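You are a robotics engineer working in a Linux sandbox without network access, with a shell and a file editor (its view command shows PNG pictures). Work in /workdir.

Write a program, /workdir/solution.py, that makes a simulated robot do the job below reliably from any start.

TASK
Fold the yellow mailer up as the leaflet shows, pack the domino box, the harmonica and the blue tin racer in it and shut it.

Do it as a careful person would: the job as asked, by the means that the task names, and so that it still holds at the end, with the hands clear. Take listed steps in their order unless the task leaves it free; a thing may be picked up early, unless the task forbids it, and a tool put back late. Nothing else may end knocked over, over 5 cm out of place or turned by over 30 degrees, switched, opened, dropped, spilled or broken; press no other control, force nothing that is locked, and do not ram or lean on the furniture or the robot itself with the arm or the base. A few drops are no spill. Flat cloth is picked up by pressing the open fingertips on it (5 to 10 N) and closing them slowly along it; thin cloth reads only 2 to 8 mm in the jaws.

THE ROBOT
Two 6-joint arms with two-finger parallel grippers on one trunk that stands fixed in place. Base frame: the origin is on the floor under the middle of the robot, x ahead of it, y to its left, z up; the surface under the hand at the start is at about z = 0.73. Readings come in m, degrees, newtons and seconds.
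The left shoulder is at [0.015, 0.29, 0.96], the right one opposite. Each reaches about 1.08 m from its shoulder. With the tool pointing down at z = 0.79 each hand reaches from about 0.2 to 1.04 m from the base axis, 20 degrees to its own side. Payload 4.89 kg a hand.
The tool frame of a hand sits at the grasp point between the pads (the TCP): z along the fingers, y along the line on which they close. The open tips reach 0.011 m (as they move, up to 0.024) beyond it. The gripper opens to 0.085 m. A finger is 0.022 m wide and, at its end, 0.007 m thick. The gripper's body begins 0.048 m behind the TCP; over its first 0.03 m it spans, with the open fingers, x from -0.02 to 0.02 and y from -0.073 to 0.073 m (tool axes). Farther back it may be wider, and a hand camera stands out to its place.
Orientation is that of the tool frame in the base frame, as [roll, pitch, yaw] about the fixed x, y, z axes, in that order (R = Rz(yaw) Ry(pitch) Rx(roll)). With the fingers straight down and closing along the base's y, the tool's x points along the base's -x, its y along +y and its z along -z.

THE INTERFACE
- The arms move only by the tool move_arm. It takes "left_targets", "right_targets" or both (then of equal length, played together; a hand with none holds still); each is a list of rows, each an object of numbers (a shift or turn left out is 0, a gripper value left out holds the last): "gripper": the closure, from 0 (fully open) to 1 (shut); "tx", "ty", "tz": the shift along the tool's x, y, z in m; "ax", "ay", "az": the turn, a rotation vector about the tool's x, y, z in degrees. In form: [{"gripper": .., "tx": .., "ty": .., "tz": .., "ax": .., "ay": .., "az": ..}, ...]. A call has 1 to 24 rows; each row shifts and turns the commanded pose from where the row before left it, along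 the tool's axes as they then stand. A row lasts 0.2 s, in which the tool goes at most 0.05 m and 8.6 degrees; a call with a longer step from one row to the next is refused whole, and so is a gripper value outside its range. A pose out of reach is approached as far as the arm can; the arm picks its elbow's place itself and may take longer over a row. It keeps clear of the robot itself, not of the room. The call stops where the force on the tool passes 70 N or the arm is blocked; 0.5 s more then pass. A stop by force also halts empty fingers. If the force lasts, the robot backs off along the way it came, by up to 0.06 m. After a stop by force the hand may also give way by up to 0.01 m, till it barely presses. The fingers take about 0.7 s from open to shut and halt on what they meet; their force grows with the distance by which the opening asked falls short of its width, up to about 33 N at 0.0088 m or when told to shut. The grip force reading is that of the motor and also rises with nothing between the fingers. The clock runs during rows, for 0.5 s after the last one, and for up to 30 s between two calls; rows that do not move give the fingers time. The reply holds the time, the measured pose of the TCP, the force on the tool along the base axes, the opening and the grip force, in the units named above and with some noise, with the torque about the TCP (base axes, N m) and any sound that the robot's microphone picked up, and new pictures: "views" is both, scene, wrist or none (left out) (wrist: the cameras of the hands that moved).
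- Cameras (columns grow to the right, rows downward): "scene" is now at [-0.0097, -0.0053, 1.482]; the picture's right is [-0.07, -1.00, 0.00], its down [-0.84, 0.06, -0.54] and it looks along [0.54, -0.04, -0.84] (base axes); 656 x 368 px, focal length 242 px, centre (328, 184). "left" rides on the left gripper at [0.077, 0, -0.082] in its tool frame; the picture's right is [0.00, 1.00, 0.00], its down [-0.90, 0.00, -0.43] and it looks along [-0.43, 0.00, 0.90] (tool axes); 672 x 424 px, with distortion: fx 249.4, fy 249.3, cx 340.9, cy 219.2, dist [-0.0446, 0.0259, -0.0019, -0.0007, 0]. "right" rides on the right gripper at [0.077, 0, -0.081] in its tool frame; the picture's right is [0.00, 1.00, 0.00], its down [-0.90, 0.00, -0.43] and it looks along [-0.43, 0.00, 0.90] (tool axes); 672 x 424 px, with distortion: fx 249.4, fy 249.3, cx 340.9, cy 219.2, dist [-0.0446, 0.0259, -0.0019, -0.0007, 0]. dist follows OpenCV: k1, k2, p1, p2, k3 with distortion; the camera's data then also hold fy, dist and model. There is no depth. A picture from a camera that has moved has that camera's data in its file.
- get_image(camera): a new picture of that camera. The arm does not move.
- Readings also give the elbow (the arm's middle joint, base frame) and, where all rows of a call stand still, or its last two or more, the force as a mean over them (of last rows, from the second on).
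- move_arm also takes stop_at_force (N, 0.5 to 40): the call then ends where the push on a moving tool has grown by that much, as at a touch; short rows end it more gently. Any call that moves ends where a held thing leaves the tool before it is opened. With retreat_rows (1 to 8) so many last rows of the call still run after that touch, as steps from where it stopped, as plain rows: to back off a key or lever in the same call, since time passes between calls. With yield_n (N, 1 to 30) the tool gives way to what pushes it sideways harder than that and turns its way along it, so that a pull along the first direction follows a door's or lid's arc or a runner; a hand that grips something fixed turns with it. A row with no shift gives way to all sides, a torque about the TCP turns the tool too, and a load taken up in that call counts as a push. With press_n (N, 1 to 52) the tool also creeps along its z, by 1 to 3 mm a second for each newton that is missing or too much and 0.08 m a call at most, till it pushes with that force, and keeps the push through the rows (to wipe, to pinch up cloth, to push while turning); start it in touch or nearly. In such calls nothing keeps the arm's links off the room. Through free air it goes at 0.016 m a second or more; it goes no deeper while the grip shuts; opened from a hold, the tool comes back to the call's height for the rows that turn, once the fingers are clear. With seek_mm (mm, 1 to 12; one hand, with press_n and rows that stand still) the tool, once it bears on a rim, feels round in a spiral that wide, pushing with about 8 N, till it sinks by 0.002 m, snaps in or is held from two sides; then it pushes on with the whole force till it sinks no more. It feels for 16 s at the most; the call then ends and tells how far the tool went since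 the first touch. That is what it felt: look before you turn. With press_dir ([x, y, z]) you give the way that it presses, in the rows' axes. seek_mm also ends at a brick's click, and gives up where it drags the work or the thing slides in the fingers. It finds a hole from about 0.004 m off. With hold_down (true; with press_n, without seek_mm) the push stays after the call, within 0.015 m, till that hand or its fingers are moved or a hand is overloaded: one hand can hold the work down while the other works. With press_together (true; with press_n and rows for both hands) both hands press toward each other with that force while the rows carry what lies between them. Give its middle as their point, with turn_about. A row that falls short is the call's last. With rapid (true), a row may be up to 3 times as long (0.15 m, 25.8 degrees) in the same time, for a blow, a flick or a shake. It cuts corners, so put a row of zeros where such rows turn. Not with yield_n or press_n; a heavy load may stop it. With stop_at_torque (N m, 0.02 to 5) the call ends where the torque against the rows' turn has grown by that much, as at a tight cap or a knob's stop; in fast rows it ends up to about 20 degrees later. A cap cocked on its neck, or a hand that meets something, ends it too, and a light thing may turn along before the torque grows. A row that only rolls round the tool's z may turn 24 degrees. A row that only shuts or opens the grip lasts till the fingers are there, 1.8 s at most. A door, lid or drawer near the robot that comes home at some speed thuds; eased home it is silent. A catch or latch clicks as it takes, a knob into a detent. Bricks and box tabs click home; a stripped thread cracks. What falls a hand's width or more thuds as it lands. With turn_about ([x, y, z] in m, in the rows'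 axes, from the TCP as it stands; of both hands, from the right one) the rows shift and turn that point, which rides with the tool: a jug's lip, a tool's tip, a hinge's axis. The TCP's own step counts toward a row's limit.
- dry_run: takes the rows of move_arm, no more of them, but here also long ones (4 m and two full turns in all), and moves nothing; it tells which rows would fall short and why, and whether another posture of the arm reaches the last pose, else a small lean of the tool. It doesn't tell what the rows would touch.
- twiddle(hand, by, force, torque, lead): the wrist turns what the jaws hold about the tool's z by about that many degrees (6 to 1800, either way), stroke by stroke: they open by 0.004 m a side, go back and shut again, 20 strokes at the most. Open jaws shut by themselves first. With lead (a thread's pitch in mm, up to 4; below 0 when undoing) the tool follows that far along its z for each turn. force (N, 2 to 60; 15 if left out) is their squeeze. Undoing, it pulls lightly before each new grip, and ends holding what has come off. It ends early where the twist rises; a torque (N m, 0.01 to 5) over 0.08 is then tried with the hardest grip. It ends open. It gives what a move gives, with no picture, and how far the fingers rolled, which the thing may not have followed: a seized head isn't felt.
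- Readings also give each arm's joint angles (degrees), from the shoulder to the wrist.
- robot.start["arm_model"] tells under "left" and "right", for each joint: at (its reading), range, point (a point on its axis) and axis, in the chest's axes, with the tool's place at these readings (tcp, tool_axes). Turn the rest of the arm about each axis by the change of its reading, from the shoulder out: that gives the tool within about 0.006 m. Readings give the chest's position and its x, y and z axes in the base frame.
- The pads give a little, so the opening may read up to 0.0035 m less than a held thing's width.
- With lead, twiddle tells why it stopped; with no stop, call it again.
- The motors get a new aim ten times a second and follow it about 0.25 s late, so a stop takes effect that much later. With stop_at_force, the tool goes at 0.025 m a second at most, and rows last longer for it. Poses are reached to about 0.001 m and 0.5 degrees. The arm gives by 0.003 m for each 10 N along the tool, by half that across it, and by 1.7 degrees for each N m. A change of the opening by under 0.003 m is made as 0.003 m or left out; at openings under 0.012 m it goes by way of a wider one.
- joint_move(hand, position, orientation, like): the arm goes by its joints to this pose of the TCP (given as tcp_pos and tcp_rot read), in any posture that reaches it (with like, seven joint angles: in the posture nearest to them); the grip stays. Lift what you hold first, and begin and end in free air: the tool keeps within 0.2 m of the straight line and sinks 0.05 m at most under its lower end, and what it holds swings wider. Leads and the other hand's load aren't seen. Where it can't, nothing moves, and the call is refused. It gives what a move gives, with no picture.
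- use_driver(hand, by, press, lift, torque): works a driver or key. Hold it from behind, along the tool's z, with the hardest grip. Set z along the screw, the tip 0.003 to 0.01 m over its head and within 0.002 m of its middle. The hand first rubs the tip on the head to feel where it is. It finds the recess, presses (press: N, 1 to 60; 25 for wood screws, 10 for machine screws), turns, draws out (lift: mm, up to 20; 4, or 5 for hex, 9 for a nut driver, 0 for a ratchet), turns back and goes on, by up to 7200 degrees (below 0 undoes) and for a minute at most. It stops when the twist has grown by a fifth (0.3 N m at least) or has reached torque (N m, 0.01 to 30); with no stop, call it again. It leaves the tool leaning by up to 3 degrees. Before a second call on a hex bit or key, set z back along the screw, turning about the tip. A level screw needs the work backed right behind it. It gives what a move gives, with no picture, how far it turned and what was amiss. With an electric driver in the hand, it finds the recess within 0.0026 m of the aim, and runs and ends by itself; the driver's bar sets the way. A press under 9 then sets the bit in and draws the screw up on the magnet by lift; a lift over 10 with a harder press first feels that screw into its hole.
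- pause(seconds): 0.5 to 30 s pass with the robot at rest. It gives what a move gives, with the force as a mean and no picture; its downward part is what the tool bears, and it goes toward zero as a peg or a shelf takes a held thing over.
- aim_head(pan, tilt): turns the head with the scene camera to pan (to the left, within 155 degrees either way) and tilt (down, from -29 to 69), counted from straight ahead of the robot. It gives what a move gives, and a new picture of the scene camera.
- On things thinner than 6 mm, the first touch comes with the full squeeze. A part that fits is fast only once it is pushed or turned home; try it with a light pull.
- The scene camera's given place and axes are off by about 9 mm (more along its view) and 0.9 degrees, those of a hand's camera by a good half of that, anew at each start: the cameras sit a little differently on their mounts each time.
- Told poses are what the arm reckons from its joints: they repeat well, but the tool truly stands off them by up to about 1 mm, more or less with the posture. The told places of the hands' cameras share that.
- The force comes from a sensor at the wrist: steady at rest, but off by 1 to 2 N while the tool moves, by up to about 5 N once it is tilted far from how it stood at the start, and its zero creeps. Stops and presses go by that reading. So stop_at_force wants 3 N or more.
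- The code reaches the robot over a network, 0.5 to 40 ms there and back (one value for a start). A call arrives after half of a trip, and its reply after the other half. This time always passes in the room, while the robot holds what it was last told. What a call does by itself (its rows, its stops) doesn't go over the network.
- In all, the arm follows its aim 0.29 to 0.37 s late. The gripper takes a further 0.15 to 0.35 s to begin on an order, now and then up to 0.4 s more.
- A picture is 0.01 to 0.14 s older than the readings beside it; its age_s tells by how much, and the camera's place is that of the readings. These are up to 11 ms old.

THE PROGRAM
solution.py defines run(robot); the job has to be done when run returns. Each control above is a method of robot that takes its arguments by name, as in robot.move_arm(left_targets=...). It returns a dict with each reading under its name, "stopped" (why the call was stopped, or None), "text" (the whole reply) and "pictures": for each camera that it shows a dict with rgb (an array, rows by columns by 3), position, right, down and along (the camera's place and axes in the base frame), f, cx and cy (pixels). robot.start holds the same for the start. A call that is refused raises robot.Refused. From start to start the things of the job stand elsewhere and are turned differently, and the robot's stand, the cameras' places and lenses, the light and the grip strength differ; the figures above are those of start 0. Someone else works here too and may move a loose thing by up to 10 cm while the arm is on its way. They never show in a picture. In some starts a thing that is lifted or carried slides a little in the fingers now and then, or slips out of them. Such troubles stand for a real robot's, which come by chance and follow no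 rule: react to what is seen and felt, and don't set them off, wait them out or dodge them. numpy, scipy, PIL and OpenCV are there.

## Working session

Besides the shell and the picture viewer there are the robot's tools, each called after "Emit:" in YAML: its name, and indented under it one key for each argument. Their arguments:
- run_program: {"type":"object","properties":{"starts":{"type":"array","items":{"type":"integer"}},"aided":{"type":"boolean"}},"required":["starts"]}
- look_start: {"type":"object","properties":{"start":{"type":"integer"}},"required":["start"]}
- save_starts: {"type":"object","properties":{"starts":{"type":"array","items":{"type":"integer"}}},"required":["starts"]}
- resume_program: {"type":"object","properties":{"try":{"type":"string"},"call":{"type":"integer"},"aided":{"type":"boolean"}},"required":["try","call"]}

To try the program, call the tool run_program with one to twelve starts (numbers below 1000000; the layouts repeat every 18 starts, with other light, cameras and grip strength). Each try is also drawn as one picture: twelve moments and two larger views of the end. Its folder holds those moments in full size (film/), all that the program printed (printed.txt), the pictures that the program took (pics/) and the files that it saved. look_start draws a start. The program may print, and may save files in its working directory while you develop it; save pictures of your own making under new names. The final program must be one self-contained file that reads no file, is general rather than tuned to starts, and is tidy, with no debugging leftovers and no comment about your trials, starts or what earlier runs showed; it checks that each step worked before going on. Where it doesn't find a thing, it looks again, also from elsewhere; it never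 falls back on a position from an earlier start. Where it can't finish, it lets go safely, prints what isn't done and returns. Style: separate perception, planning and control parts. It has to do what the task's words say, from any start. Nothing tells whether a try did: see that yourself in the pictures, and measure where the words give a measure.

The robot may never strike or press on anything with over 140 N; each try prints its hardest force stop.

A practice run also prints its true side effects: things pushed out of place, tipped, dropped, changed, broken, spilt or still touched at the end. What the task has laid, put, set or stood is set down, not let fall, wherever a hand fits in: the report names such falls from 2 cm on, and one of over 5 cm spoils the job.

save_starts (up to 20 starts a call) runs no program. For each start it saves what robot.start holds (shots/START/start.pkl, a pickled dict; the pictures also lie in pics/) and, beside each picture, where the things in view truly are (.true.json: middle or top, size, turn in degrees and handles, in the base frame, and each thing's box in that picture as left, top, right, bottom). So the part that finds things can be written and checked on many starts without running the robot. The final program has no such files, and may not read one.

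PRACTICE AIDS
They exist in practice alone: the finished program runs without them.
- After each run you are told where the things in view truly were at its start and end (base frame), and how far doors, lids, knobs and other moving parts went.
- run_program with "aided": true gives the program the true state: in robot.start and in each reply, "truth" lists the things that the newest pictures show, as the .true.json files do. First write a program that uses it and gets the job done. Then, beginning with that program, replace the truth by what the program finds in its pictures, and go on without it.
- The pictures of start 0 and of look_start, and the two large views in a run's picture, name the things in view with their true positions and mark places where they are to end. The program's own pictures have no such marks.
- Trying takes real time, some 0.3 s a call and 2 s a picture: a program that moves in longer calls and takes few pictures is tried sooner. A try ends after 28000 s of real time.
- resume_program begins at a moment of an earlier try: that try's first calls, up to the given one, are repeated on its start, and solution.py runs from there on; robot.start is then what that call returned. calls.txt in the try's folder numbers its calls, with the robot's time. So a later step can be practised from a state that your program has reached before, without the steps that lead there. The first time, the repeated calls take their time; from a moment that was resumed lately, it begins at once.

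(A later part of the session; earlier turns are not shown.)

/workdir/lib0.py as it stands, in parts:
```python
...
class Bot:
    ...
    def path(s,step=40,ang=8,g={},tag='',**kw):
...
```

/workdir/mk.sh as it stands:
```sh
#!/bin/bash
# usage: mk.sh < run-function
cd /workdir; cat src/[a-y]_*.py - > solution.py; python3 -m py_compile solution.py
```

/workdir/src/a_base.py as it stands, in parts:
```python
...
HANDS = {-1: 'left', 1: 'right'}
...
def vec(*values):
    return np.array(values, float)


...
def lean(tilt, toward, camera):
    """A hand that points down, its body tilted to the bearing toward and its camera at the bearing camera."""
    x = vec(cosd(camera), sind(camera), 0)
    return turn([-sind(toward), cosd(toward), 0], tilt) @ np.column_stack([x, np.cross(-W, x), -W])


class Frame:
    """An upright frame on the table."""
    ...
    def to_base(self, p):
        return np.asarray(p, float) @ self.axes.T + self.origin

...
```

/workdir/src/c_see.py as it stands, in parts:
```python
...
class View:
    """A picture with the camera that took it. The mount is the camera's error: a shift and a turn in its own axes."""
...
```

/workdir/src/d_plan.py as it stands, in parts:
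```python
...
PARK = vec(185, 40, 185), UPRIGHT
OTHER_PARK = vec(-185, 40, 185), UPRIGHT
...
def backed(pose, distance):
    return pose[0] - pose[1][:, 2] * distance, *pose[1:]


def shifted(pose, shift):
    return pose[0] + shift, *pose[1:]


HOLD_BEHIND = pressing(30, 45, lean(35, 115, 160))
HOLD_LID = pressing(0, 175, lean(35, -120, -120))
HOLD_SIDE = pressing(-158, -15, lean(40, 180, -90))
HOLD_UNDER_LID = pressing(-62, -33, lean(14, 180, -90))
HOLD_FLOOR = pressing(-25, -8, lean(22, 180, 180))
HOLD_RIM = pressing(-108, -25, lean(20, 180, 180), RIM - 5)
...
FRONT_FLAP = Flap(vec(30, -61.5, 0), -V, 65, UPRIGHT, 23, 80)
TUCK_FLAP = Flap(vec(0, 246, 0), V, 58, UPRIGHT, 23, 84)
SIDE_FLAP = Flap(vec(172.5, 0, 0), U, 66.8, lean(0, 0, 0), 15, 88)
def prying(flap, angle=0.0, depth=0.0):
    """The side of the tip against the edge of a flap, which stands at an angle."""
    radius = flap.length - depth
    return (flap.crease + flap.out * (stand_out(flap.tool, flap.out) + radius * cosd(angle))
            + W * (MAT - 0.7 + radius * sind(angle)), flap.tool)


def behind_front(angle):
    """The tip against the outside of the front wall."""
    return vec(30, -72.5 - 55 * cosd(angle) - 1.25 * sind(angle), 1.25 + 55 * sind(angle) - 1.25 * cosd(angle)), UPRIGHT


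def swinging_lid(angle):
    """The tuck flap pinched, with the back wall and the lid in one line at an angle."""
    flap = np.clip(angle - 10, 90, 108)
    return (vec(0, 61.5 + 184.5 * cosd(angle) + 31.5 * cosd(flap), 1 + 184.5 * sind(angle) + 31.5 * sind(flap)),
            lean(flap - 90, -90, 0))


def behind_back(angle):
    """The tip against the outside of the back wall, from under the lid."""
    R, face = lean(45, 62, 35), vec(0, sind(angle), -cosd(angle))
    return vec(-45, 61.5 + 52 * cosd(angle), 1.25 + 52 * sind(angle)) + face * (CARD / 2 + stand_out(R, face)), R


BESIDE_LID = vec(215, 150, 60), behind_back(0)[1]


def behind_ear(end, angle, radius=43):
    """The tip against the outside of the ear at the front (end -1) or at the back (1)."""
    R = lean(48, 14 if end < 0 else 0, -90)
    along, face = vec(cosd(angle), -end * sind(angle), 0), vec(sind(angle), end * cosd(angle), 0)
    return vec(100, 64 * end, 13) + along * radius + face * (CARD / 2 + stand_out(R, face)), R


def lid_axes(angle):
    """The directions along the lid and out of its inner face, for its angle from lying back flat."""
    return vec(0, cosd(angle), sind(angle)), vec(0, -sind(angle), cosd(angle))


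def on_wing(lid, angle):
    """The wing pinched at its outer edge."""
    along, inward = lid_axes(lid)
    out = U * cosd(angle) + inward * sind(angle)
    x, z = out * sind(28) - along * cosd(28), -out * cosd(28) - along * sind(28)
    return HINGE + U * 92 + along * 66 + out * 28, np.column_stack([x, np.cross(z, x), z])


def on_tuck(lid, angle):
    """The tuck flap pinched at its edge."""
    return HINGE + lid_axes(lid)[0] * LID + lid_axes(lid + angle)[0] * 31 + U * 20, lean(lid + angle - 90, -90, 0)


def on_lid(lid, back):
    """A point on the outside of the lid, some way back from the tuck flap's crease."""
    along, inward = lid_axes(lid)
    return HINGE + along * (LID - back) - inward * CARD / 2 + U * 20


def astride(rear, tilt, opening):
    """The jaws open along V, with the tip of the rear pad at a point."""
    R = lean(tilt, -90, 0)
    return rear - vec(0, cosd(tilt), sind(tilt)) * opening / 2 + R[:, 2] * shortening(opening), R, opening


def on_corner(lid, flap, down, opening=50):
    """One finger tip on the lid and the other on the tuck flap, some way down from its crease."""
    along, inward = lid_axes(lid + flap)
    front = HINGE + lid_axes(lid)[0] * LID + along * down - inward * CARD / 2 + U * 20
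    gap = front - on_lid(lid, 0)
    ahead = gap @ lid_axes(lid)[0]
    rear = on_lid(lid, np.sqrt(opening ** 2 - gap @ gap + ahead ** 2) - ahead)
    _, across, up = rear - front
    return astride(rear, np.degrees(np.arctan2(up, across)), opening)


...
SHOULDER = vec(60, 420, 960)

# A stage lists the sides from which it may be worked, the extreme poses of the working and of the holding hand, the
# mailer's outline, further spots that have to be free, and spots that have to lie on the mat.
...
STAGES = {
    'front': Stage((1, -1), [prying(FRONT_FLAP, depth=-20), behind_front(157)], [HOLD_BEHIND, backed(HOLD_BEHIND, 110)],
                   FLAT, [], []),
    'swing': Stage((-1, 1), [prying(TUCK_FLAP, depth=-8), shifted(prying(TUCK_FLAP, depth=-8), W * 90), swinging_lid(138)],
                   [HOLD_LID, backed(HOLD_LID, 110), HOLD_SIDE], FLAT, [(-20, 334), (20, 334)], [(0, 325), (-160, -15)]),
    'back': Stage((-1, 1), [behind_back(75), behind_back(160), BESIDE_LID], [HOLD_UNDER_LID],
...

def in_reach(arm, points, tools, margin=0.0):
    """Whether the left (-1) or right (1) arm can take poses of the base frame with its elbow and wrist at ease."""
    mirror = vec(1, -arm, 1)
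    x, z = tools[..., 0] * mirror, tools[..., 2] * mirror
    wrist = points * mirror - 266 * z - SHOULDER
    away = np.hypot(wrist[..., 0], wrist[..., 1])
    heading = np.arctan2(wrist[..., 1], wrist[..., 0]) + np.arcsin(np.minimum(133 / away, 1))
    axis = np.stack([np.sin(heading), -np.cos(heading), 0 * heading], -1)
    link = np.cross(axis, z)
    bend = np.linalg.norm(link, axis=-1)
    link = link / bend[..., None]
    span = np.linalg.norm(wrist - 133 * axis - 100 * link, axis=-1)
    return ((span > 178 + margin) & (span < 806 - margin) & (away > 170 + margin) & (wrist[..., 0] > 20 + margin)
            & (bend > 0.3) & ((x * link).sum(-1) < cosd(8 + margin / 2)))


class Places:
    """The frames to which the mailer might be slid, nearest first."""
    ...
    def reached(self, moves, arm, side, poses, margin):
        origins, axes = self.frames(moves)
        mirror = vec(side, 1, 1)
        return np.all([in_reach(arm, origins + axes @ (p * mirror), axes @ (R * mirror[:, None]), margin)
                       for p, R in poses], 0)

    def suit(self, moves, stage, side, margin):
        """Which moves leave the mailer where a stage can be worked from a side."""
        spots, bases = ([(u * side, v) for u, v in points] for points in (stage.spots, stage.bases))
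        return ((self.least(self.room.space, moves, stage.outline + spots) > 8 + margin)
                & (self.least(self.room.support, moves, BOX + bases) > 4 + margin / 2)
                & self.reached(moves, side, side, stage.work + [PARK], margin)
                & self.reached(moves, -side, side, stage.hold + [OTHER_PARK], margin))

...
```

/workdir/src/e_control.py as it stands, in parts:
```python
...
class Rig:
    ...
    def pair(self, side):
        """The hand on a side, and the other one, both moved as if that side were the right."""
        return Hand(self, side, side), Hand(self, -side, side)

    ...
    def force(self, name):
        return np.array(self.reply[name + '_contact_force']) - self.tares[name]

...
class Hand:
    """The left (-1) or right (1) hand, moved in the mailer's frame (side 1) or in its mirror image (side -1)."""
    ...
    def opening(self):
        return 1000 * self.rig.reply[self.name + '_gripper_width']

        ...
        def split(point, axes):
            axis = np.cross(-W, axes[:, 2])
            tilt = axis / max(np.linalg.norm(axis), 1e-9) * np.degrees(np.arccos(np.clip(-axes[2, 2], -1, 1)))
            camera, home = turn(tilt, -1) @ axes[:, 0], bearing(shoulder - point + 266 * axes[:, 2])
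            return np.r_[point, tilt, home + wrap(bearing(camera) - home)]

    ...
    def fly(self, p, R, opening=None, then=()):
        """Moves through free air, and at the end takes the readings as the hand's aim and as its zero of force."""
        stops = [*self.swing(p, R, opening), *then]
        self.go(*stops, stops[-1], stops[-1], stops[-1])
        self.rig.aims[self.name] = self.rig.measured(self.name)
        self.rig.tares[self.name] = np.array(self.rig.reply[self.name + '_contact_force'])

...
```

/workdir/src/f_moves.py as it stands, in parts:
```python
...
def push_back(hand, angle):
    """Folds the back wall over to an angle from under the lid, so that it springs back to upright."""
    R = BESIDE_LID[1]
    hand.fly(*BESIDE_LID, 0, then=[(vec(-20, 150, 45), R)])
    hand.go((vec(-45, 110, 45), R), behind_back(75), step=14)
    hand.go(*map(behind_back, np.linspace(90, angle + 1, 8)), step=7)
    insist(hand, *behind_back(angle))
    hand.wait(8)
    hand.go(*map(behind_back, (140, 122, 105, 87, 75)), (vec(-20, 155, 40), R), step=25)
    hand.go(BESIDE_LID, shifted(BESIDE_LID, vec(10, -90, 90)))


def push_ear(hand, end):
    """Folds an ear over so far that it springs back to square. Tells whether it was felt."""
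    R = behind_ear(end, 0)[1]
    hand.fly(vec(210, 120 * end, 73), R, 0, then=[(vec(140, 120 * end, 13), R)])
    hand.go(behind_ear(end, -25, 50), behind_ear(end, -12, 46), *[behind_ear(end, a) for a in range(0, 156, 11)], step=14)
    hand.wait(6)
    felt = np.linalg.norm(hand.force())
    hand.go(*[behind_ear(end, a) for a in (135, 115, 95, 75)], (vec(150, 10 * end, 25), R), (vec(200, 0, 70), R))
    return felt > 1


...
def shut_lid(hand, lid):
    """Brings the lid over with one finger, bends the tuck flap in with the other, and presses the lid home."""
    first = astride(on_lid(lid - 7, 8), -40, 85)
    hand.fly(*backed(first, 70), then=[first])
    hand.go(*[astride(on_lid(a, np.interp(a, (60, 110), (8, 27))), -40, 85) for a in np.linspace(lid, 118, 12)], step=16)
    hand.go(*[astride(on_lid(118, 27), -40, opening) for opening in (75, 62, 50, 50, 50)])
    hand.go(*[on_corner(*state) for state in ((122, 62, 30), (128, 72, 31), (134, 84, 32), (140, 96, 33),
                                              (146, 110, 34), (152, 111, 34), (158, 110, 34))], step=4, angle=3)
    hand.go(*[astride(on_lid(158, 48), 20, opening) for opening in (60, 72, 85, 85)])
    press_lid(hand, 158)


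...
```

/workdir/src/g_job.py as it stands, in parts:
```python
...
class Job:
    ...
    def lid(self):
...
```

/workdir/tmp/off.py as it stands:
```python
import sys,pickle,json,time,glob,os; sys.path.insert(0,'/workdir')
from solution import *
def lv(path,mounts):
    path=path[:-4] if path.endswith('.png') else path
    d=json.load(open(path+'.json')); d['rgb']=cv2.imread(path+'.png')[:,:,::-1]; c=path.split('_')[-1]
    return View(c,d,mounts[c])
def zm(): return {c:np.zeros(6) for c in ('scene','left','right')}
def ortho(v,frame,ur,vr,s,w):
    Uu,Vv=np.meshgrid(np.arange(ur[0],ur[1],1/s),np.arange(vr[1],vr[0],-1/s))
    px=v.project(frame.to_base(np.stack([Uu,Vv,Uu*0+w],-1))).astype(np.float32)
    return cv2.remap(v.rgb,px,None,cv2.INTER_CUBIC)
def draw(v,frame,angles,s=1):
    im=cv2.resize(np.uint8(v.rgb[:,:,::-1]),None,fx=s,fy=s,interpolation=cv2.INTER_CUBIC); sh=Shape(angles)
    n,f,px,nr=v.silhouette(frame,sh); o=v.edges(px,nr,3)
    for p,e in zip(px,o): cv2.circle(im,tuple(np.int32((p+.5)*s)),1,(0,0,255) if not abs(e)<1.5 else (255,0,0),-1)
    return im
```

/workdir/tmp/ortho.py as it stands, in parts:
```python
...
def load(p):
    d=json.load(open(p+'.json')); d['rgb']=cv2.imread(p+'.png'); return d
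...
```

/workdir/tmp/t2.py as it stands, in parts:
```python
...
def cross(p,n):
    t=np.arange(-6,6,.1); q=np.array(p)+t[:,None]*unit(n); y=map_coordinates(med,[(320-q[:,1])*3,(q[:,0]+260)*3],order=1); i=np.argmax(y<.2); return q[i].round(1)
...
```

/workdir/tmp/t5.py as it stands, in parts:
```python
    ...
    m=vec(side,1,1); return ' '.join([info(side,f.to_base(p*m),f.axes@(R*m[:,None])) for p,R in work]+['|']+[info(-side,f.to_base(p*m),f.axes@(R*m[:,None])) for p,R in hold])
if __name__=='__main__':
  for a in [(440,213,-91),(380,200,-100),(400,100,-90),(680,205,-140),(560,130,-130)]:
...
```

```bash
cd /workdir && cat runs/042_start17/log.txt | cut -c1-500; python3 -c "
import pickle
s=pickle.load(open('shots/0/start.pkl','rb')); print(s['arm_model']['right'])"
```

```text
#101 hold       210 l [-25.5  -9.1  12.7] e [-0.5 -1.1  0.3] 0.2 F [ 1. -0.  1.] w0  front=90 back=87 ear--=-35 ear-+=-40 lid=-42 ear+-=-35
#102 hold       212 l [-24.8  -7.7   6.5] e [ 0.2  0.3 14. ] 0.5 F [ 2. -8. 44.] w0  
#103 hold       213 l [-24.8  -7.6   6.5] e [-0.6  2.9 12.8] 0.8 F [ 1. -3. 40.] w0  
   >> move_arm right hand out of reach, approached as far as the arm can: row 6 (row 6: the arm would meet the robot's body; short by 0.023 m and 5.0 degrees)
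#105 push_ear   216 r [ 208.  -102.3   85. ] e [0. 0. 0.] 0.0 F [-2. -0.  0.] w0  
{'at': [-6.55, 10.27, 0.0, 100.91, 111.19, 90.0, -6.57], 'range': [[-170.0, 170.0], [-95.0, 112.0], [0.0, 0.0], [2.0, 164.0], [-66.0, 273.0], [-170.0, 170.0], [-175.0, 175.0]], 'point': [[0.06, -0.42, 0.0], [0.0757, -0.2829, 0.0], [0.0757, -0.2829, 0.0], [0.1361, -0.4217, 0.4182], [0.4992, -0.4634, 0.2766], [0.5137, -0.3372, 0.2766], [0.6131, -0.3486, 0.1766]], 'axis': [[0.0, 0.0, 1.0], [0.114, 0.9935, 0.0], [0.0, 0.0, 0.0], [0.114, 0.9935, 0.0], [-0.114, -0.9935, 0.0], [-0.9935, 0.114, -0.0003], [0.0002, -0.0001, -1.0]], 'slides': [False, False, False, False, False, False, False], 'tcp': [0.6131, -0.3486, 0.0345], 'tool_axes': [[-1.0, -0.0004, -0.0002], [-0.0004, 1.0, -0.0001], [0.0002, -0.0001, -1.0]]}
```

```bash
cd /workdir && ./mk.sh </dev/null && cat > tmp/arms.py <<'E'
import sys; sys.path.insert(0,'/workdir')
import glob,inspect
src=''.join(open(f).read() for f in sorted(glob.glob('/workdir/src/[a-x]_*.py'))); exec(src)
np.set_printoptions(precision=1,suppress=True,linewidth=200)
NAMES=['upper','elbow','fore','w1','w2','w3','grip','fing','cam']; RAD=np.array([55,58,42,42,42,42,42,14,25])
def body(arm,P,T):
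    m=vec(1,-arm,1); x,z=T[...,0]*m,T[...,2]*m; P=P*m; C=P-266*z; w=C-SHOULDER; away=np.hypot(w[...,0],w[...,1])
    h=np.arctan2(w[...,1],w[...,0])+np.arcsin(np.minimum(133/away,1)); a=np.stack([np.sin(h),-np.cos(h),0*h],-1)
    l=np.cross(a,z); bend=np.linalg.norm(l,axis=-1); l=l/bend[...,None]; W1=C-133*a-100*l; d=W1-SHOULDER; s=np.linalg.norm(d,axis=-1,keepdims=True); e=d/s
    n=np.cross(a,e); n*=np.sign(n[...,2:3]+1e-9) ; al=(425**2-392**2+s**2)/(2*s); E=SHOULDER+e*al+n*np.sqrt(np.maximum(425**2-al**2,0)); S=SHOULDER+0*E
    seg=[(S+138*a,E+138*a),(E-10*a,E+150*a),(E+7*a,W1+7*a),(W1-15*a,W1+133*a),(W1+133*a-15*l,C),(C-15*z,C+100*z),(C+100*z,C+190*z),(C+190*z,P),(P-106*z+50*x,P-106*z+80*x)]
    return np.stack([np.stack(p,-2) for p in seg],-3)*m, s[...,0], away, bend, (x*l).sum(-1), w[...,0]
def gaps(A,B):
    t=np.linspace(0,1,7)[:,None]; pa=A[...,None,0,:]*(1-t)+A[...,None,1,:]*t   # ...,9,7,3
    b0=B[...,None,None,:,0,:]; d=B[...,None,None,:,1,:]-b0; r=pa[...,None,:]-b0
    k=np.clip((r*d).sum(-1)/(d*d).sum(-1),0,1); return np.linalg.norm(r-k[...,None]*d,axis=-1).min(-2)-RAD[:,None]-RAD
def pose(pos,rot):
    R=Rotation.from_euler('xyz',rot,degrees=True).as_matrix(); return np.array(pos)*1000+R[:,2]*24,R
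class Fake(Rig):
    def __init__(s,frame):
        s.frame=frame; s.aims={}; s.rec=[]; s.reply={k+q:v for k in HANDS.values() for q,v in (('_contact_force',[0,0,0]),('_gripper_width',.003))}; s.tares={}
        for arm in HANDS: h=s.pair(arm)[0]; s.aims[h.name]=h.to_base(*PARK)[:2]
    def measured(s,n): return s.aims[n]
    def lags(s,n): return False
    def wait(s,t): pass
    def play(s,name,steps,**o):
        f=sys._getframe(2)
        while f.f_code.co_name in('go','fly','grip','follow','bear','insist','pinch'): f=f.f_back
        for p,R,_ in steps: s.aims[name]=p,R; s.rec.append((f'{f.f_code.co_name}:{f.f_lineno}',*s.aims['left'],*s.aims['right']))
def force(h):
    l=sys._getframe(1).f_locals
    if 'flap' in l: return l['flap'].out*l['force']
    if 'wanted' in l: return l['wanted']
    return vec(0,0,50 if 'force' in l else 0)
Hand.force=force
def record(stage,side,frame):
    j=Job.__new__(Job); j.rig=Fake(frame); j.angles={'back':90,'lid':-43}; j.locate=lambda *a,**k:None; j.settle=lambda n:j.rig.pair(side)
    getattr(j,stage)() if isinstance(stage,str) else getattr(j,stage[0])(side)
    return [np.array(x) for x in zip(*j.rig.rec)]
def report(stage,side,frame):
    tags,lp,lR,rp,rR=record(stage,side,frame); L=body(-1,lp,lR); Rr=body(1,rp,rR); g=gaps(L[0],Rr[0]); i=np.unravel_index(g.argmin(),g.shape)
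    out={'gap':(g[i],f'{tags[i[0]]} {NAMES[i[1]]}/{NAMES[i[2]]}')}
    for nm,k,sg in (('minspan',1,1),('maxspan',1,-1),('away',2,1),('bend',3,1),('roll',4,-1),('x',5,1)):
        v=np.stack([L[k],Rr[k]])*sg; a,i=np.unravel_index(v.argmin(),v.shape); out[nm]=(v[a,i],f'{tags[i]} {"lr"[a]}')
    return out
if __name__=='__main__':
    A=body(-1,*pose([0.4354, 0.2226, 0.817],[179.6, 20.5, 86.2])); B=body(1,*pose([0.5162, 0.0432, 0.8811],[-154.4, 40.7, 149.1]))
    print(A[0][2],B[0][2]); g=gaps(A[0],B[0]); print(g)
    print(body(1,*pose([0.241, -0.043, 0.8327],[138.2, -9.4, 169.5]))[1:])
    for st in STAGES:
        for side in STAGES[st].sides[:1]: print(st,side,{k:(round(float(v),2),t) for k,(v,t) in report(st,side,Frame(452,103,-93)).items()})
E
python3 tmp/arms.py
```

```text
[[ 125.5  416.5 1380. ]
 [ 332.8  427.7 1047.4]] [[ 247.9 -202.2 1272.9]
 [ 480.    53.9 1087.7]]
[[292.1 280.3 340.3 234.1 230.  266.3 329.2 412.6 330.5]
 [289.8 278.8 362.7 309.8 303.2 351.7 445.1 551.3 514.8]
 [438.2 427.4 319.8 212.9 165.8 155.  245.9 353.6 289.4]
 [412.5 406.3 203.8  90.8  60.6  51.1 139.7 249.6 190.6]
 [406.2 399.8 176.4  87.   17.7   8.2 100.5 213.2 169. ]
 [461.3 456.9 172.2  97.4  12.7   6.2  57.8 151.   89.9]
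 [482.6 478.7 177.6 114.7  33.5  32.1  56.5 126.5  46. ]
 [541.9 538.5 237.5 193.4 128.5 101.  101.  154.3  72.2]
 [560.9 556.8 258.4 203.2 126.7 119.5 125.5 192.9 118.7]]
(array(152.), np.float64(279.2668701506459), np.float64(0.7759797569401424), np.float64(-0.7428521658666049), array(180.6))Traceback (most recent call last):
  File "/workdir/tmp/arms.py", line 51, in <module>
    for side in STAGES[st].sides[:1]: print(st,side,{k:(round(float(v),2),t) for k,(v,t) in report(st,side,Frame(452,103,-93)).items()})
                                                                                            ~~~~~~^^^^^^^^^^^^^^^^^^^^^^^^^^^^
  File "/workdir/tmp/arms.py", line 41, in report
    tags,lp,lR,rp,rR=record(stage,side,frame); L=body(-1,lp,lR); Rr=body(1,rp,rR); g=gaps(L[0],Rr[0]); i=np.unravel_index(g.argmin(),g.shape)
                     ~~~~~~^^^^^^^^^^^^^^^^^^
  File "/workdir/tmp/arms.py", line 38, in record
    getattr(j,stage)() if isinstance(stage,str) else getattr(j,stage[0])(side)
    ~~~~~~~~~~~~~~~~^^
  File "<string>", line 1021, in front
  File "<string>", line 731, in hold
Failed: the holding hand did not find the card where it should be
```

```bash
cd /workdir && sed -i "s|; exec(src)|; src=src.replace(\"raise Failed('the holding\",\"Failed('the holding\"); exec(src)|" tmp/arms.py && python3 tmp/arms.py | tail -10 | cut -c1-330
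```

```text
front 1 {'gap': (29.05, 'push_front:805 grip/grip'), 'minspan': (407.22, 'park:972 l'), 'maxspan': (-606.28, 'hold:721 l'), 'away': (461.61, 'park:972 l'), 'bend': (0.94, 'hold:723 l'), 'roll': (-0.28, 'hold:721 l'), 'x': (240.64, 'push_front:803 r')}
swing -1 {'gap': (19.98, 'scoop:796 grip/grip'), 'minspan': (258.61, 'unhold:736 r'), 'maxspan': (-687.02, 'pry:767 l'), 'away': (377.29, 'hold:721 r'), 'bend': (0.77, 'hold:721 r'), 'roll': (-0.07, 'swing_lid:817 l'), 'x': (224.69, 'swing_lid:813 l')}
back -1 {'gap': (12.39, 'push_back:825 fing/grip'), 'minspan': (407.22, 'hold:721 l'), 'maxspan': (-677.5, 'push_back:828 l'), 'away': (461.61, 'hold:721 l'), 'bend': (0.89, 'push_back:825 l'), 'roll': (-0.8, 'push_back:829 l'), 'x': (351.04, 'hold:721 r')}
('ears', 1) 1 {'gap': (69.56, 'push_ear:836 fing/fing'), 'minspan': (203.26, 'push_ear:835 r'), 'maxspan': (-477.33, 'hold:721 r'), 'away': (324.18, 'push_ear:835 r'), 'bend': (0.67, 'push_ear:835 r'), 'roll': (-0.01, 'unhold:736 l'), 'x': (298.89, 'push_ear:835 r')}
('ears', -1) -1 {'gap': (69.56, 'push_ear:836 fing/fing'), 'minspan': (231.92, 'push_ear:835 l'), 'maxspan': (-477.33, 'park:972 r'), 'away': (337.77, 'push_ear:835 l'), 'bend': (0.69, 'push_ear:836 l'), 'roll': (0.56, 'hold:721 r'), 'x': (337.29, 'push_ear:835 l')}
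('wall', -1) -1 {'gap': (67.7, 'roll_side:866 grip/grip'), 'minspan': (289.93, 'pry:770 l'), 'maxspan': (-477.33, 'park:972 r'), 'away': (409.98, 'pry:767 l'), 'bend': (0.95, 'hold:721 r'), 'roll': (-0.23, 'pry:767 l'), 'x': (375.33, 'hold:721 r')}
('wall', 1) 1 {'gap': (67.7, 'roll_side:866 grip/grip'), 'minspan': (313.35, 'unhold:736 l'), 'maxspan': (-553.57, 'roll_side:873 r'), 'away': (420.71, 'hold:721 l'), 'bend': (0.93, 'unhold:736 l'), 'roll': (-0.01, 'hold:721 l'), 'x': (378.59, 'pry:767 r')}
('wing', 1) 1 {'gap': (-19.03, 'fold_wing:884 w3/w3'), 'minspan': (283.94, 'hold:723 l'), 'maxspan': (-696.63, 'fold_wing:884 r'), 'away': (387.64, 'hold:721 l'), 'bend': (0.63, 'fold_wing:881 r'), 'roll': (-0.36, 'fold_wing:884 r'), 'x': (303.81, 'fold_wing:888 r')}
('wing', -1) -1 {'gap': (-19.18, 'fold_wing:884 w3/w3'), 'minspan': (303.28, 'fold_wing:884 l'), 'maxspan': (-507.77, 'fold_wing:884 l'), 'away': (383.37, 'fold_wing:888 l'), 'bend': (0.66, 'fold_wing:884 l'), 'roll': (0.03, 'fold_wing:884 l'), 'x': (313.44, 'fold_wing:888 l')}
lid -1 {'gap': (73.47, 'shut_lid:912 grip/grip'), 'minspan': (278.52, 'shut_lid:914 l'), 'maxspan': (-734.75, 'shut_lid:909 l'), 'away': (391.16, 'shut_lid:914 l'), 'bend': (0.95, 'hold:721 r'), 'roll': (0.15, 'shut_lid:909 l'), 'x': (262.31, 'shut_lid:914 l')}
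```

```bash
cd /workdir && sed -i 's/^HOLD_RIM = .*/HOLD_RIM = pressing(-108, -25, lean(38, 180, 180), RIM - 5)/' src/d_plan.py && cat > tmp/arms2.py <<'E'
from arms import *
rng=np.random.default_rng(0)
def accepted(st,side,fr):
    P=Places.__new__(Places); P.frame=fr; m=np.zeros((1,3)); S=STAGES[st]
    return (P.reached(m,side,side,S.work+[PARK],0)&P.reached(m,-side,side,S.hold+[OTHER_PARK],0))[0]
for st in STAGES:
    if len(sys.argv)>1 and str(st).strip("('").split("'")[0] not in sys.argv[1:]: continue
    for side in STAGES[st].sides:
        if not isinstance(st,str) and side<0 or isinstance(st,str) and side<0: continue
        worst={}; n=t=0
        while n<120:
            fr=Frame(rng.uniform(330,600),rng.uniform(-220,220),rng.uniform(-120,-60)); t+=1
            if not accepted(st,side,fr): continue
            n+=1
            for k,(v,tag) in report(st,side,fr).items(): worst.setdefault(k,[]).append((v,tag,fr))
        print(st,side,'accepted %.2f'%(n/t))
        for k,lim in dict(gap=15,minspan=165,maxspan=-814,away=150,bend=.2,roll=-.995).items():
            w=sorted(worst[k],key=lambda x:x[0]); v,tag,fr=w[0]
            if v<lim or k=='gap': print('   ',k,'%.2f'%v,tag,fr.origin[:2],'%.0f'%fr.yaw,'bad',sum(x[0]<lim for x in w),{x[1] for x in w if x[0]<lim})
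E
cd tmp && time python3 arms2.py
```

```text
front 1 accepted 0.91
    gap 8.98 unhold:736 elbow/w3 [582.5 139. ] -120 bad 3 {'unhold:736 elbow/w2', 'unhold:736 elbow/w3', 'push_front:803 upper/w3'}
swing 1 accepted 0.59
    gap -23.23 swing_lid:813 upper/w3 [403.9 192.7] -118 bad 3 {'swing_lid:813 upper/w3'}
    minspan 86.96 unhold:736 l [ 355.1 -113.5] -72 bad 4 {'unhold:736 l'}
back 1 accepted 0.78
    gap 12.39 push_back:825 grip/fing [ 574.8 -214.1] -84 bad 120 {'push_back:825 grip/fing'}
    maxspan -838.02 push_back:828 r [599.   97.8] -100 bad 8 {'push_back:828 r'}
    roll -1.00 hold:721 l [ 416.  -196.7] -60 bad 3 {'hold:721 l', 'park:972 l'}
('ears', 1) 1 accepted 0.69
    gap 69.56 push_ear:836 fing/fing [492.  213.3] -78 bad 0 set()
    minspan 111.37 push_ear:835 r [527.1  25.9] -119 bad 7 {'push_ear:835 r'}
('wall', 1) 1 accepted 0.88
    gap 67.70 roll_side:866 grip/grip [346.2 183.9] -103 bad 0 set()
('wing', 1) 1 accepted 0.86
    gap 24.42 fold_wing:884 w2/w3 [338.5 188.7] -117 bad 0 set()
    minspan 118.56 fold_wing:884 r [ 374.3 -184. ] -118 bad 5 {'unhold:736 l', 'fold_wing:884 r'}
    roll -1.00 hold:721 l [ 382.4 -185.4] -63 bad 1 {'hold:721 l'}
lid 1 accepted 0.70
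    gap 63.04 shut_lid:914 upper/w3 [374.4 162.6] -109 bad 0 set()
    minspan 147.86 unhold:736 l [397.3 -60. ] -62 bad 5 {'unhold:736 l', 'shut_lid:914 r'}
    maxspan -863.35 shut_lid:909 r [ 584.5 -134.5] -72 bad 21 {'shut_lid:909 r'}
    roll -1.00 hold:721 l [362.4 -85.6] -60 bad 1 {'hold:721 l'}
real	0m15.912s
user	0m15.078s
sys	0m0.949s
```

```bash
cd /workdir && cat src/[a-x]_*.py | sed -n '721p;736p;813p;825,829p;884p;909p;914p'; python3 - <<'E'
import json,glob
for k in range(18):
    t=json.load(open(glob.glob(f'shots/{k}/pics/*scene.true.json')[0])); t=t['things'] if isinstance(t,dict) else t
    d={x['name']:x for x in t}
    print(k,*[f"{n[:6]} {d[n]['centre'][0]*1000:.0f},{d[n]['centre'][1]*1000:.0f},{d[n]['yaw']:.0f}" for n in ('yellow mailer','posting board','domino box','harmonica','blue tin racer') if n in d],sep=' | ')
E
```

```text
    hand.fly(*backed(pose, 110), 0, then=[(p + W * 6, R)])
    hand.go(shifted(pose, -W * 6), pose, backed(pose, 110))
    hand.go(*map(swinging_lid, [a for a in (8, 16, 26, 38, 52, 66, 80, 95, 110, 125, 138) if a > start]), step=27)
    hand.go(*map(behind_back, np.linspace(90, angle + 1, 8)), step=7)
    insist(hand, *behind_back(angle))
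    hand.wait(8)
    hand.go(*map(behind_back, (140, 122, 105, 87, 75)), (vec(-20, 155, 40), R), step=25)
    hand.go(BESIDE_LID, shifted(BESIDE_LID, vec(10, -90, 90)))
    hand.go(*map(at, np.linspace(start, angle, 19)[1:]))
    hand.fly(*backed(first, 70), then=[first])
    hand.go(*[astride(on_lid(158, 48), 20, opening) for opening in (60, 72, 85, 85)])
0 | yellow 379,152,-102 | postin 569,-254,71 | domino 635,-277,74 | harmon 475,-221,75 | blue t 550,-247,65
1 | yellow 379,93,-67 | domino 343,-237,-109 | harmon 501,-301,-108 | blue t 426,-271,-118
2 | yellow 412,200,-100 | postin 610,-160,59 | domino 670,-196,62 | harmon 525,-108,63 | blue t 593,-149,53
3 | yellow 439,201,-104 | postin 616,-192,-67 | domino 552,-220,-64 | harmon 708,-153,-63 | blue t 634,-184,-73
4 | yellow 517,148,-83 | postin 653,-198,122 | domino 713,-161,125 | harmon 568,-250,126 | blue t 636,-208,116
5 | yellow 409,246,-53 | postin 510,-125,-180 | domino 510,-55,-177 | harmon 511,-225,-176 | blue t 510,-145,174
6 | yellow 455,99,-93 | domino 377,-250,-103 | harmon 541,-297,-102 | blue t 464,-275,-112
7 | yellow 416,45,-75 | postin 534,-326,103 | domino 602,-309,106 | harmon 436,-348,107 | blue t 514,-330,97
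8 | yellow 422,94,-80 | postin 578,-260,-74 | domino 510,-279,-71 | harmon 674,-232,-70 | blue t 597,-254,-80
9 | yellow 359,112,-83 | postin 386,-281,98 | domino 455,-272,101 | harmon 287,-295,102 | blue t 366,-284,92
10 | yellow 393,200,-102 | postin 610,-159,-93 | domino 540,-156,-90 | harmon 709,-164,-89 | blue t 630,-160,-99
11 | yellow 428,97,-99 | postin 595,-278,-110 | domino 529,-254,-107 | harmon 689,-312,-106 | blue t 614,-284,-116
12 | yellow 499,193,-91 | postin 487,-182,90 | domino 557,-182,93 | harmon 387,-182,94 | blue t 467,-182,84
13 | yellow 406,190,-68 | postin 542,-175,-67 | domino 477,-202,-64 | harmon 634,-137,-63 | blue t 560,-168,-73
14 | yellow 440,213,-91 | postin 607,-173,-58 | domino 547,-209,-55 | harmon 692,-120,-54 | blue t 624,-162,-64
15 | yellow 346,202,-74 | postin 430,-118,108 | domino 497,-97,111 | harmon 335,-149,112 | blue t 411,-125,102
16 | yellow 690,215,-130 | postin 516,-143,-147 | domino 478,-85,-144 | harmon 572,-226,-143 | blue t 528,-160,-153
17 | yellow 417,101,-89 | postin 522,-213,-91 | domino 452,-212,-88 | harmon 622,-214,-87 | blue t 542,-213,-97
```

```bash
cd /workdir && python3 - <<'E'
s=open('src/d_plan.py').read()
a=s.index("# A stage lists"); b=s.index("def in_reach")
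s=s[:a]+'''# A stage lists the sides from which it may be worked, the extreme poses of the working hand, the poses of the holding
# one, the mailer's outline, further spots that have to be free, and spots that have to lie on the mat.
Stage = namedtuple('Stage', 'sides work hold outline spots bases')
BOX = [(u, v) for u in (-106, 0, 106) for v in (-64, 0, 64)]
CROSS = [(u, v) for u in (-240, 240) for v in (-58, 0, 58)] + [(u, v) for u in (-160, 160) for v in (-110, 110)]
FLAT = CROSS + [(u, v) for u in (-148, 148) for v in (180, 220)] + [(u, 302) for u in (-80, 0, 80)]
BEHIND = [(-100, 200), (100, 200)]
STAGES = {
    'front': Stage((1, -1), [prying(FRONT_FLAP, depth=-20), behind_front(157)], [HOLD_BEHIND], FLAT, [], []),
    'swing': Stage((-1, 1), [prying(TUCK_FLAP, depth=-8), shifted(prying(TUCK_FLAP, depth=-8), W * 90), swinging_lid(138)],
                   [HOLD_LID, HOLD_SIDE], FLAT, [(-20, 334), (20, 334)], [(0, 325), (-160, -15)]),
    'back': Stage((-1, 1), [UNDER_LID, behind_back(160), BESIDE_LID], [HOLD_UNDER_LID],
                  CROSS, [(0, 290), (150, 280), (280, 260)], []),
    **{('ears', side): Stage((side,), [beside_ear(-1), beside_ear(1), behind_ear(-1, 155), behind_ear(1, -30, 80)],
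                             [HOLD_FLOOR], CROSS, BEHIND + [(255, -110), (255, 0), (255, 125)], [])
       for side in (1, -1)},
    **{('wall', side): Stage((side,), [prying(SIDE_FLAP, depth=-8), (vec(100, -25, 0), lean(28, 90, -90))],
                             [HOLD_FLOOR], CROSS, BEHIND + [(270, 0)], [])
       for side in (-1, 1)},
    **{('wing', side): Stage((side,), [backed(on_wing(45, 28), 65), on_wing(50, 55), on_wing(55, 90), on_wing(65, 150)],
                             [HOLD_RIM], BOX, BEHIND, [])
       for side in (1, -1)},
    'lid': Stage((-1, 1), [backed(on_tuck(50, 28), 60), on_tuck(40, 104), shifted(behind_lid(47), OVER_TUCK)[:2],
                           on_corner(158, 110, 34)[:2]], [HOLD_RIM], BOX, BEHIND, [])}


'''+s[b:]
s=s.replace("stage.hold + [OTHER_PARK], margin))","[*stage.hold, *[backed(pose, 110) for pose in stage.hold], OTHER_PARK], margin))")
s=s.replace("""BESIDE_LID = vec(215, 150, 60), behind_back(0)[1]
""","""BESIDE_LID = vec(215, 150, 60), behind_back(0)[1]
UNDER_LID = vec(-20, 150, 45), behind_back(0)[1]
""")
s=s.replace('''def lid_axes(angle):''','''def beside_ear(end):
    return vec(195, 120 * end, 55), behind_ear(end, 0)[1]


def lid_axes(angle):''')
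s=s.replace('''def on_corner(''','''def behind_lid(angle):
    """The open jaws astride the tuck flap, with one finger just behind the lid."""
    return astride(on_lid(angle - 7, 8), -40, 85)


OVER_TUCK = vec(0, 16, 68)


def on_corner(''')
open('src/d_plan.py','w').write(s)
s=open('src/f_moves.py').read()
s=s.replace("hand.fly(*BESIDE_LID, 0, then=[(vec(-20, 150, 45), R)])","hand.fly(*BESIDE_LID, 0, then=[UNDER_LID])")
s=s.replace("(vec(-20, 155, 40), R), step=25)","UNDER_LID, step=25)")
s=s.replace("hand.fly(vec(210, 120 * end, 73), R, 0, then","hand.fly(*beside_ear(end), 0, then")
s=s.replace("""    first = astride(on_lid(lid - 7, 8), -40, 85)
    hand.fly(*backed(first, 70), then=[first])""","""    hand.fly(*shifted(behind_lid(lid), OVER_TUCK), then=[behind_lid(lid)])""")
open('src/f_moves.py','w').write(s)
E
sed -i 's/S.hold+\[OTHER_PARK\]/S.hold+[backed(p,110) for p in S.hold]+[OTHER_PARK]/' tmp/arms2.py; cd tmp; python3 arms2.py; cd ..; ./mk.sh </dev/null; cat tmp/t4.py; python3 tmp/t4.py
```

```text
front 1 accepted 0.91
    gap 8.98 unhold:748 elbow/w3 [582.5 139. ] -120 bad 3 {'push_front:815 upper/w3', 'unhold:748 elbow/w2', 'unhold:748 elbow/w3'}
swing 1 accepted 0.57
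    gap -23.23 swing_lid:825 upper/w3 [403.9 192.7] -118 bad 4 {'swing_lid:825 upper/w3'}
back 1 accepted 0.72
    gap 12.39 push_back:837 grip/fing [ 574.8 -214.1] -84 bad 120 {'push_back:837 grip/fing'}
    roll -1.00 hold:733 l [ 416.  -196.7] -60 bad 3 {'park:983 l', 'hold:733 l'}
('ears', 1) 1 accepted 0.65
    gap 69.56 push_ear:848 fing/fing [492.  213.3] -78 bad 0 set()
    minspan 144.39 push_ear:847 r [ 424.2 -216.2] -101 bad 3 {'push_ear:847 r'}
('wall', 1) 1 accepted 0.88
    gap 67.70 roll_side:878 grip/grip [521.8 154.7] -93 bad 0 set()
('wing', 1) 1 accepted 0.81
    gap 29.23 fold_wing:896 w3/w2 [ 567.5 -207.6] -68 bad 0 set()
    roll -1.00 hold:733 l [ 382.4 -185.4] -63 bad 1 {'hold:733 l'}
lid 1 accepted 0.57
    gap 63.04 shut_lid:925 upper/w3 [374.4 162.6] -109 bad 0 set()
    minspan 164.82 shut_lid:925 r [ 419.4 -212.1] -65 bad 1 {'shut_lid:925 r'}
from off import *
tiles=[]
for i in range(18):
    s=pickle.load(open(f'shots/{i}/start.pkl','rb')); m=zm(); vs=[View(c,s['pictures'][c],m[c]) for c in m]
    f=find_blank(vs[0]); f=fit(vs,f,{},cameras=tuple(m))[0]; room=Room(vs[0],f); t=time.time()
    im=cv2.remap(vs[0].rgb,vs[0].project(table_map(vs[0],vs[0].green)[1]).astype(np.float32),None,1)[:,:,::-1].astype(np.uint8).copy()
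    im[room.space==0]=im[room.space==0]//2+np.uint8([0,0,120]); im[(room.support>0)&(room.support<6)]=(255,0,255)
    out=[]; names=list(STAGES)
    for k,n in enumerate(names):
        P=Places(f,room); sd=P.side_for(STAGES[n])
        if sd is None:
            mv=P.best([STAGES[x] for x in names[k:]])
            if mv is None: out.append(f'{n} NONE'); continue
            f=f.moved(*mv); sd=Places(f,room).side_for(STAGES[n]); out.append(f'{n}:{mv}->({f.origin[0]:.0f},{f.origin[1]:.0f},{f.yaw:.0f})')
            q=(f.to_base([(u,v,0) for u,v in STAGES[n].outline])-room.corner)[:,1::-1]/4
            for p in q: cv2.circle(im,tuple(np.int32(p)),2,[(255,0,0),(255,255,0),(255,255,255),(0,0,0),(0,255,0)][k%5],-1)
        out.append('%+d'%sd)
    print(i,*out,'%.1fs'%(time.time()-t)); tiles.append(im[::-1,::-1][20:,40:350])
cv2.imwrite('tmp/a.png',np.vstack([np.hstack(tiles[k:k+6]) for k in (0,6,12)]))
0 +1 swing:[-12.   0. -15.]->(384,163,-117) +1 -1 +1 -1 -1 +1 +1 -1 -1 0.2s
1 +1 -1 -1 ('ears', 1):[ 0. 24. 10.]->(399,106,-57) +1 ('ears', -1):[  0.  36. -30.]->(429,126,-87) -1 -1 +1 +1 -1 -1 0.4s
2 +1 -1 -1 +1 -1 -1 +1 +1 -1 -1 0.0s
3 +1 -1 -1 +1 -1 -1 +1 +1 -1 -1 0.0s
4 +1 swing:[  0. -24. -10.]->(494,145,-94) -1 -1 +1 -1 -1 +1 +1 -1 -1 0.2s
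5 +1 -1 -1 ('ears', 1):[-24.  48. -20.]->(431,297,-73) +1 -1 -1 +1 ('wing', 1):[ 48. -24.  -5.]->(422,244,-78) +1 -1 -1 0.4s
6 +1 -1 -1 +1 -1 -1 +1 +1 -1 -1 0.0s
7 +1 -1 -1 +1 ('ears', -1):[  0.  12. -15.]->(424,48,-90) -1 -1 +1 +1 -1 -1 0.2s
8 +1 -1 -1 +1 ('ears', -1):[  0.   0. -10.]->(424,93,-90) -1 -1 +1 +1 -1 -1 0.2s
9 +1 -1 -1 +1 ('ears', -1):[-12.  12. -10.]->(370,129,-93) -1 -1 +1 +1 -1 -1 0.3s
10 +1 -1 -1 +1 -1 -1 +1 +1 -1 +1 0.0s
11 +1 -1 -1 ('ears', 1):[-12.  12.   5.]->(443,108,-94) +1 -1 -1 +1 +1 -1 -1 0.2s
12 +1 -1 -1 +1 -1 -1 +1 +1 -1 -1 0.0s
13 +1 -1 -1 +1 ('ears', -1):[  0.  12. -15.]->(416,192,-84) -1 -1 +1 +1 -1 -1 0.2s
14 +1 -1 -1 +1 -1 -1 +1 +1 -1 -1 0.0s
15 +1 -1 -1 ('ears', 1):[-36.  72. -10.]->(406,257,-84) +1 -1 -1 +1 ('wing', 1):[24. 12.  5.]->(420,234,-79) +1 -1 -1 0.4s
16 -1 swing:[  0.   0. -30.]->(688,219,-160) -1 back:[-12.   0.  20.]->(699,223,-140) +1 +1 ('ears', -1):[12.  0. 30.]->(690,215,-110) -1 -1 +1 ('wing', 1):[108. -24.  45.]->(631,122,-65) +1 -1 -1 0.7s
17 +1 swing:[-72. -24.   0.]->(388,169,-88) -1 -1 +1 -1 -1 +1 +1 -1 -1 0.2s
```

```bash
cd /workdir && python3 - <<'E'
import pickle,cv2,numpy as np,glob
ims=[]
for r in ('040_start6','040_start1'):
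    for f in sorted(glob.glob(f'runs/{r}/look*.pkl')):
        d=pickle.load(open(f,'rb'))
        if d['tag'][0]=='true_pack':
            ims.append(d['pics'][0]['rgb'][:,:,::-1]); print(f,[p['camera'] for p in d['pics']])
cv2.imwrite('tmp/a.png',np.vstack([np.hstack(ims[k:k+2]) for k in (0,2,4)]))
cv2.imwrite('tmp/b.png',np.vstack([np.hstack(ims[k:k+2]) for k in (6,8,10)]))
E
```

```text
runs/040_start6/look218.pkl ['right', 'scene']
runs/040_start6/look223.pkl ['right']
runs/040_start6/look231.pkl ['right', 'scene']
runs/040_start6/look236.pkl ['right']
runs/040_start6/look244.pkl ['right', 'scene']
runs/040_start6/look249.pkl ['right']
runs/040_start1/look239.pkl ['right', 'scene']
runs/040_start1/look247.pkl ['right', 'scene']
runs/040_start1/look255.pkl ['right', 'scene']
runs/040_start1/look260.pkl ['right']
runs/040_start1/look268.pkl ['right', 'scene']
runs/040_start1/look273.pkl ['right']
runs/040_start1/look281.pkl ['right', 'scene']
runs/040_start1/look286.pkl ['right']
```

View /workdir/tmp/a.png

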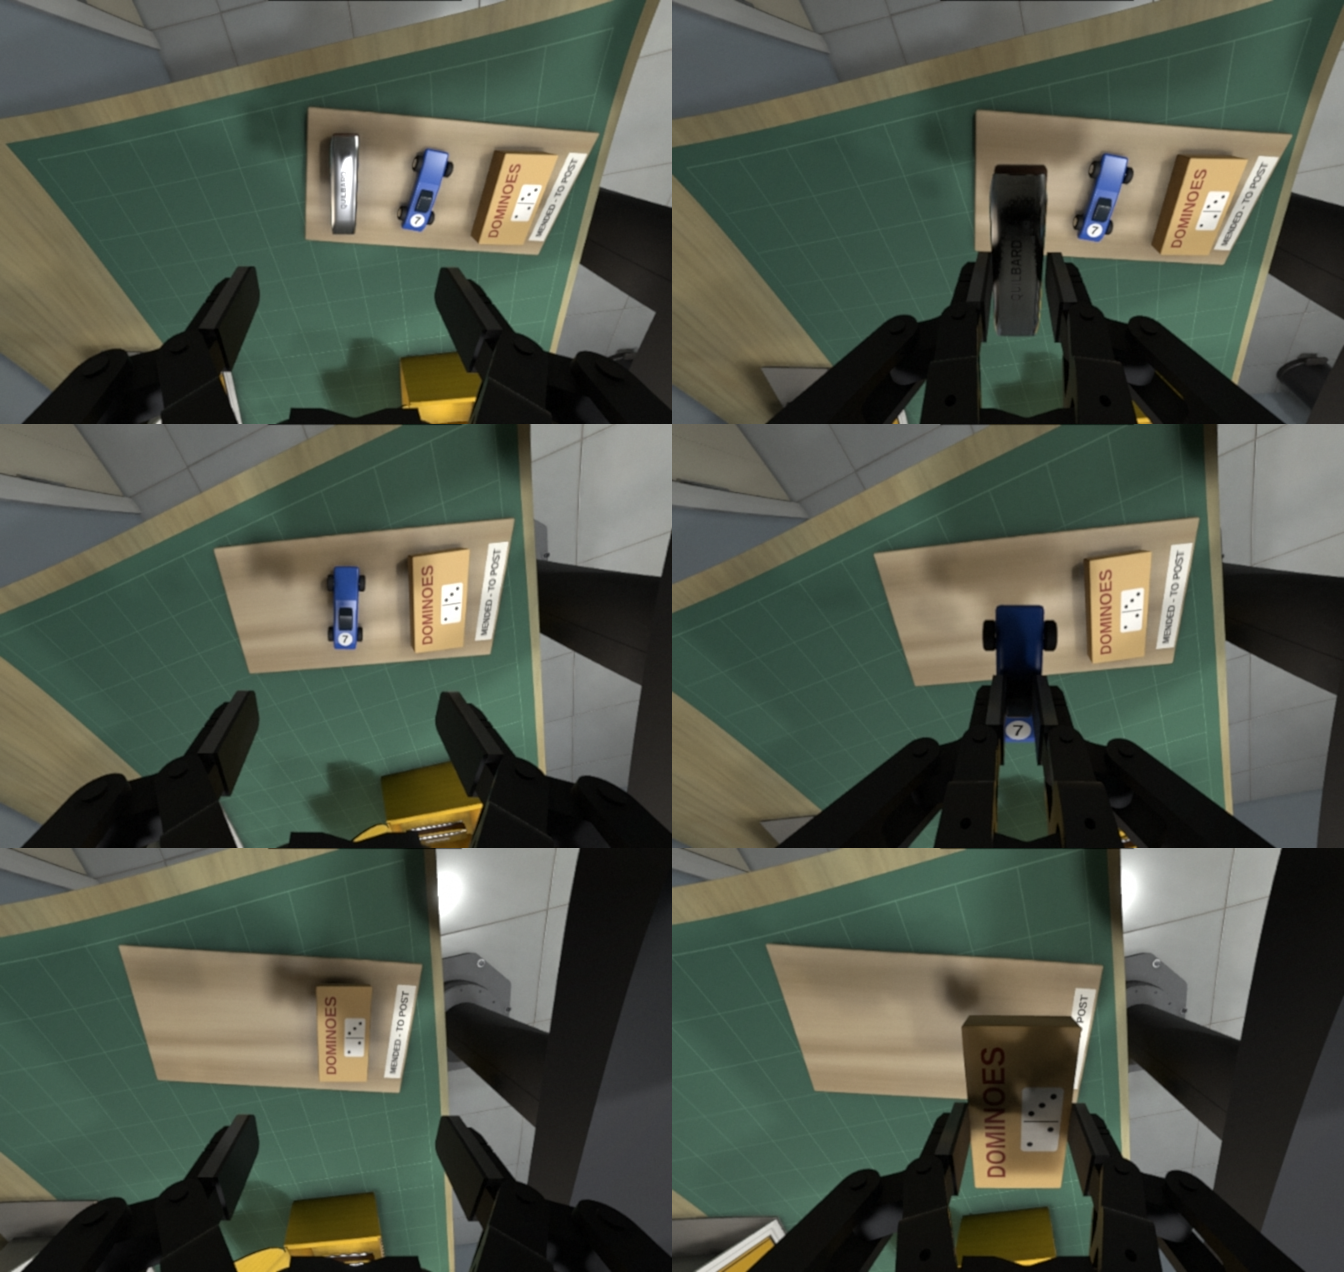

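```bash
cd /workdir && cat > tmp/t6.py <<'E'
from off import *
def truth(i):
    d={}
    for f in glob.glob(f'shots/{i}/pics/*.true.json'):
        t=json.load(open(f)); t=t['things'] if isinstance(t,dict) else t
        d.update({x['name']:x for x in t})
    return d
if __name__=='__main__':
  for cam,out in (('right','a'),('scene','b')):
    tiles=[]
    for i in range(36):
        s=pickle.load(open(f'shots/{i}/start.pkl','rb')); m=zm(); v=View(cam,s['pictures'][cam],m[cam]); d=truth(i); r=d['blue tin racer']; c=np.array(r['centre'])*1000
        tiles.append(np.uint8(np.clip(ortho(v,Frame(c[0],c[1],d['harmonica']['yaw']),(-75,75),(-125,150),0.95,27),0,255))[:,:,::-1])
    cv2.imwrite(f'tmp/{out}.png',np.vstack([np.hstack(tiles[k:k+12]) for k in (0,12,24)]))
  print({k:d[k] for k in ('harmonica','domino box','blue tin racer')})
E
python3 tmp/t6.py
```

```text
{'harmonica': {'name': 'harmonica', 'centre': [0.622, -0.214, 0.748], 'size': [0.102, 0.028, 0.021], 'yaw': -87.0, 'tilt': 0, 'foot_top_z': [0.738, 0.759], 'box': [1, 153, 91, 177]}, 'domino box': {'name': 'domino box', 'centre': [0.452, -0.212, 0.748], 'size': [0.096, 0.05, 0.02], 'yaw': -88.0, 'tilt': 0, 'foot_top_z': [0.738, 0.758], 'box': [-43, -23, 32, 49]}, 'blue tin racer': {'name': 'blue tin racer', 'centre': [0.542, -0.213, 0.748], 'size': [0.085, 0.036, 0.02], 'yaw': -97.0, 'tilt': 0, 'foot_top_z': [0.738, 0.758], 'box': [-26, 83, 59, 124]}}
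```

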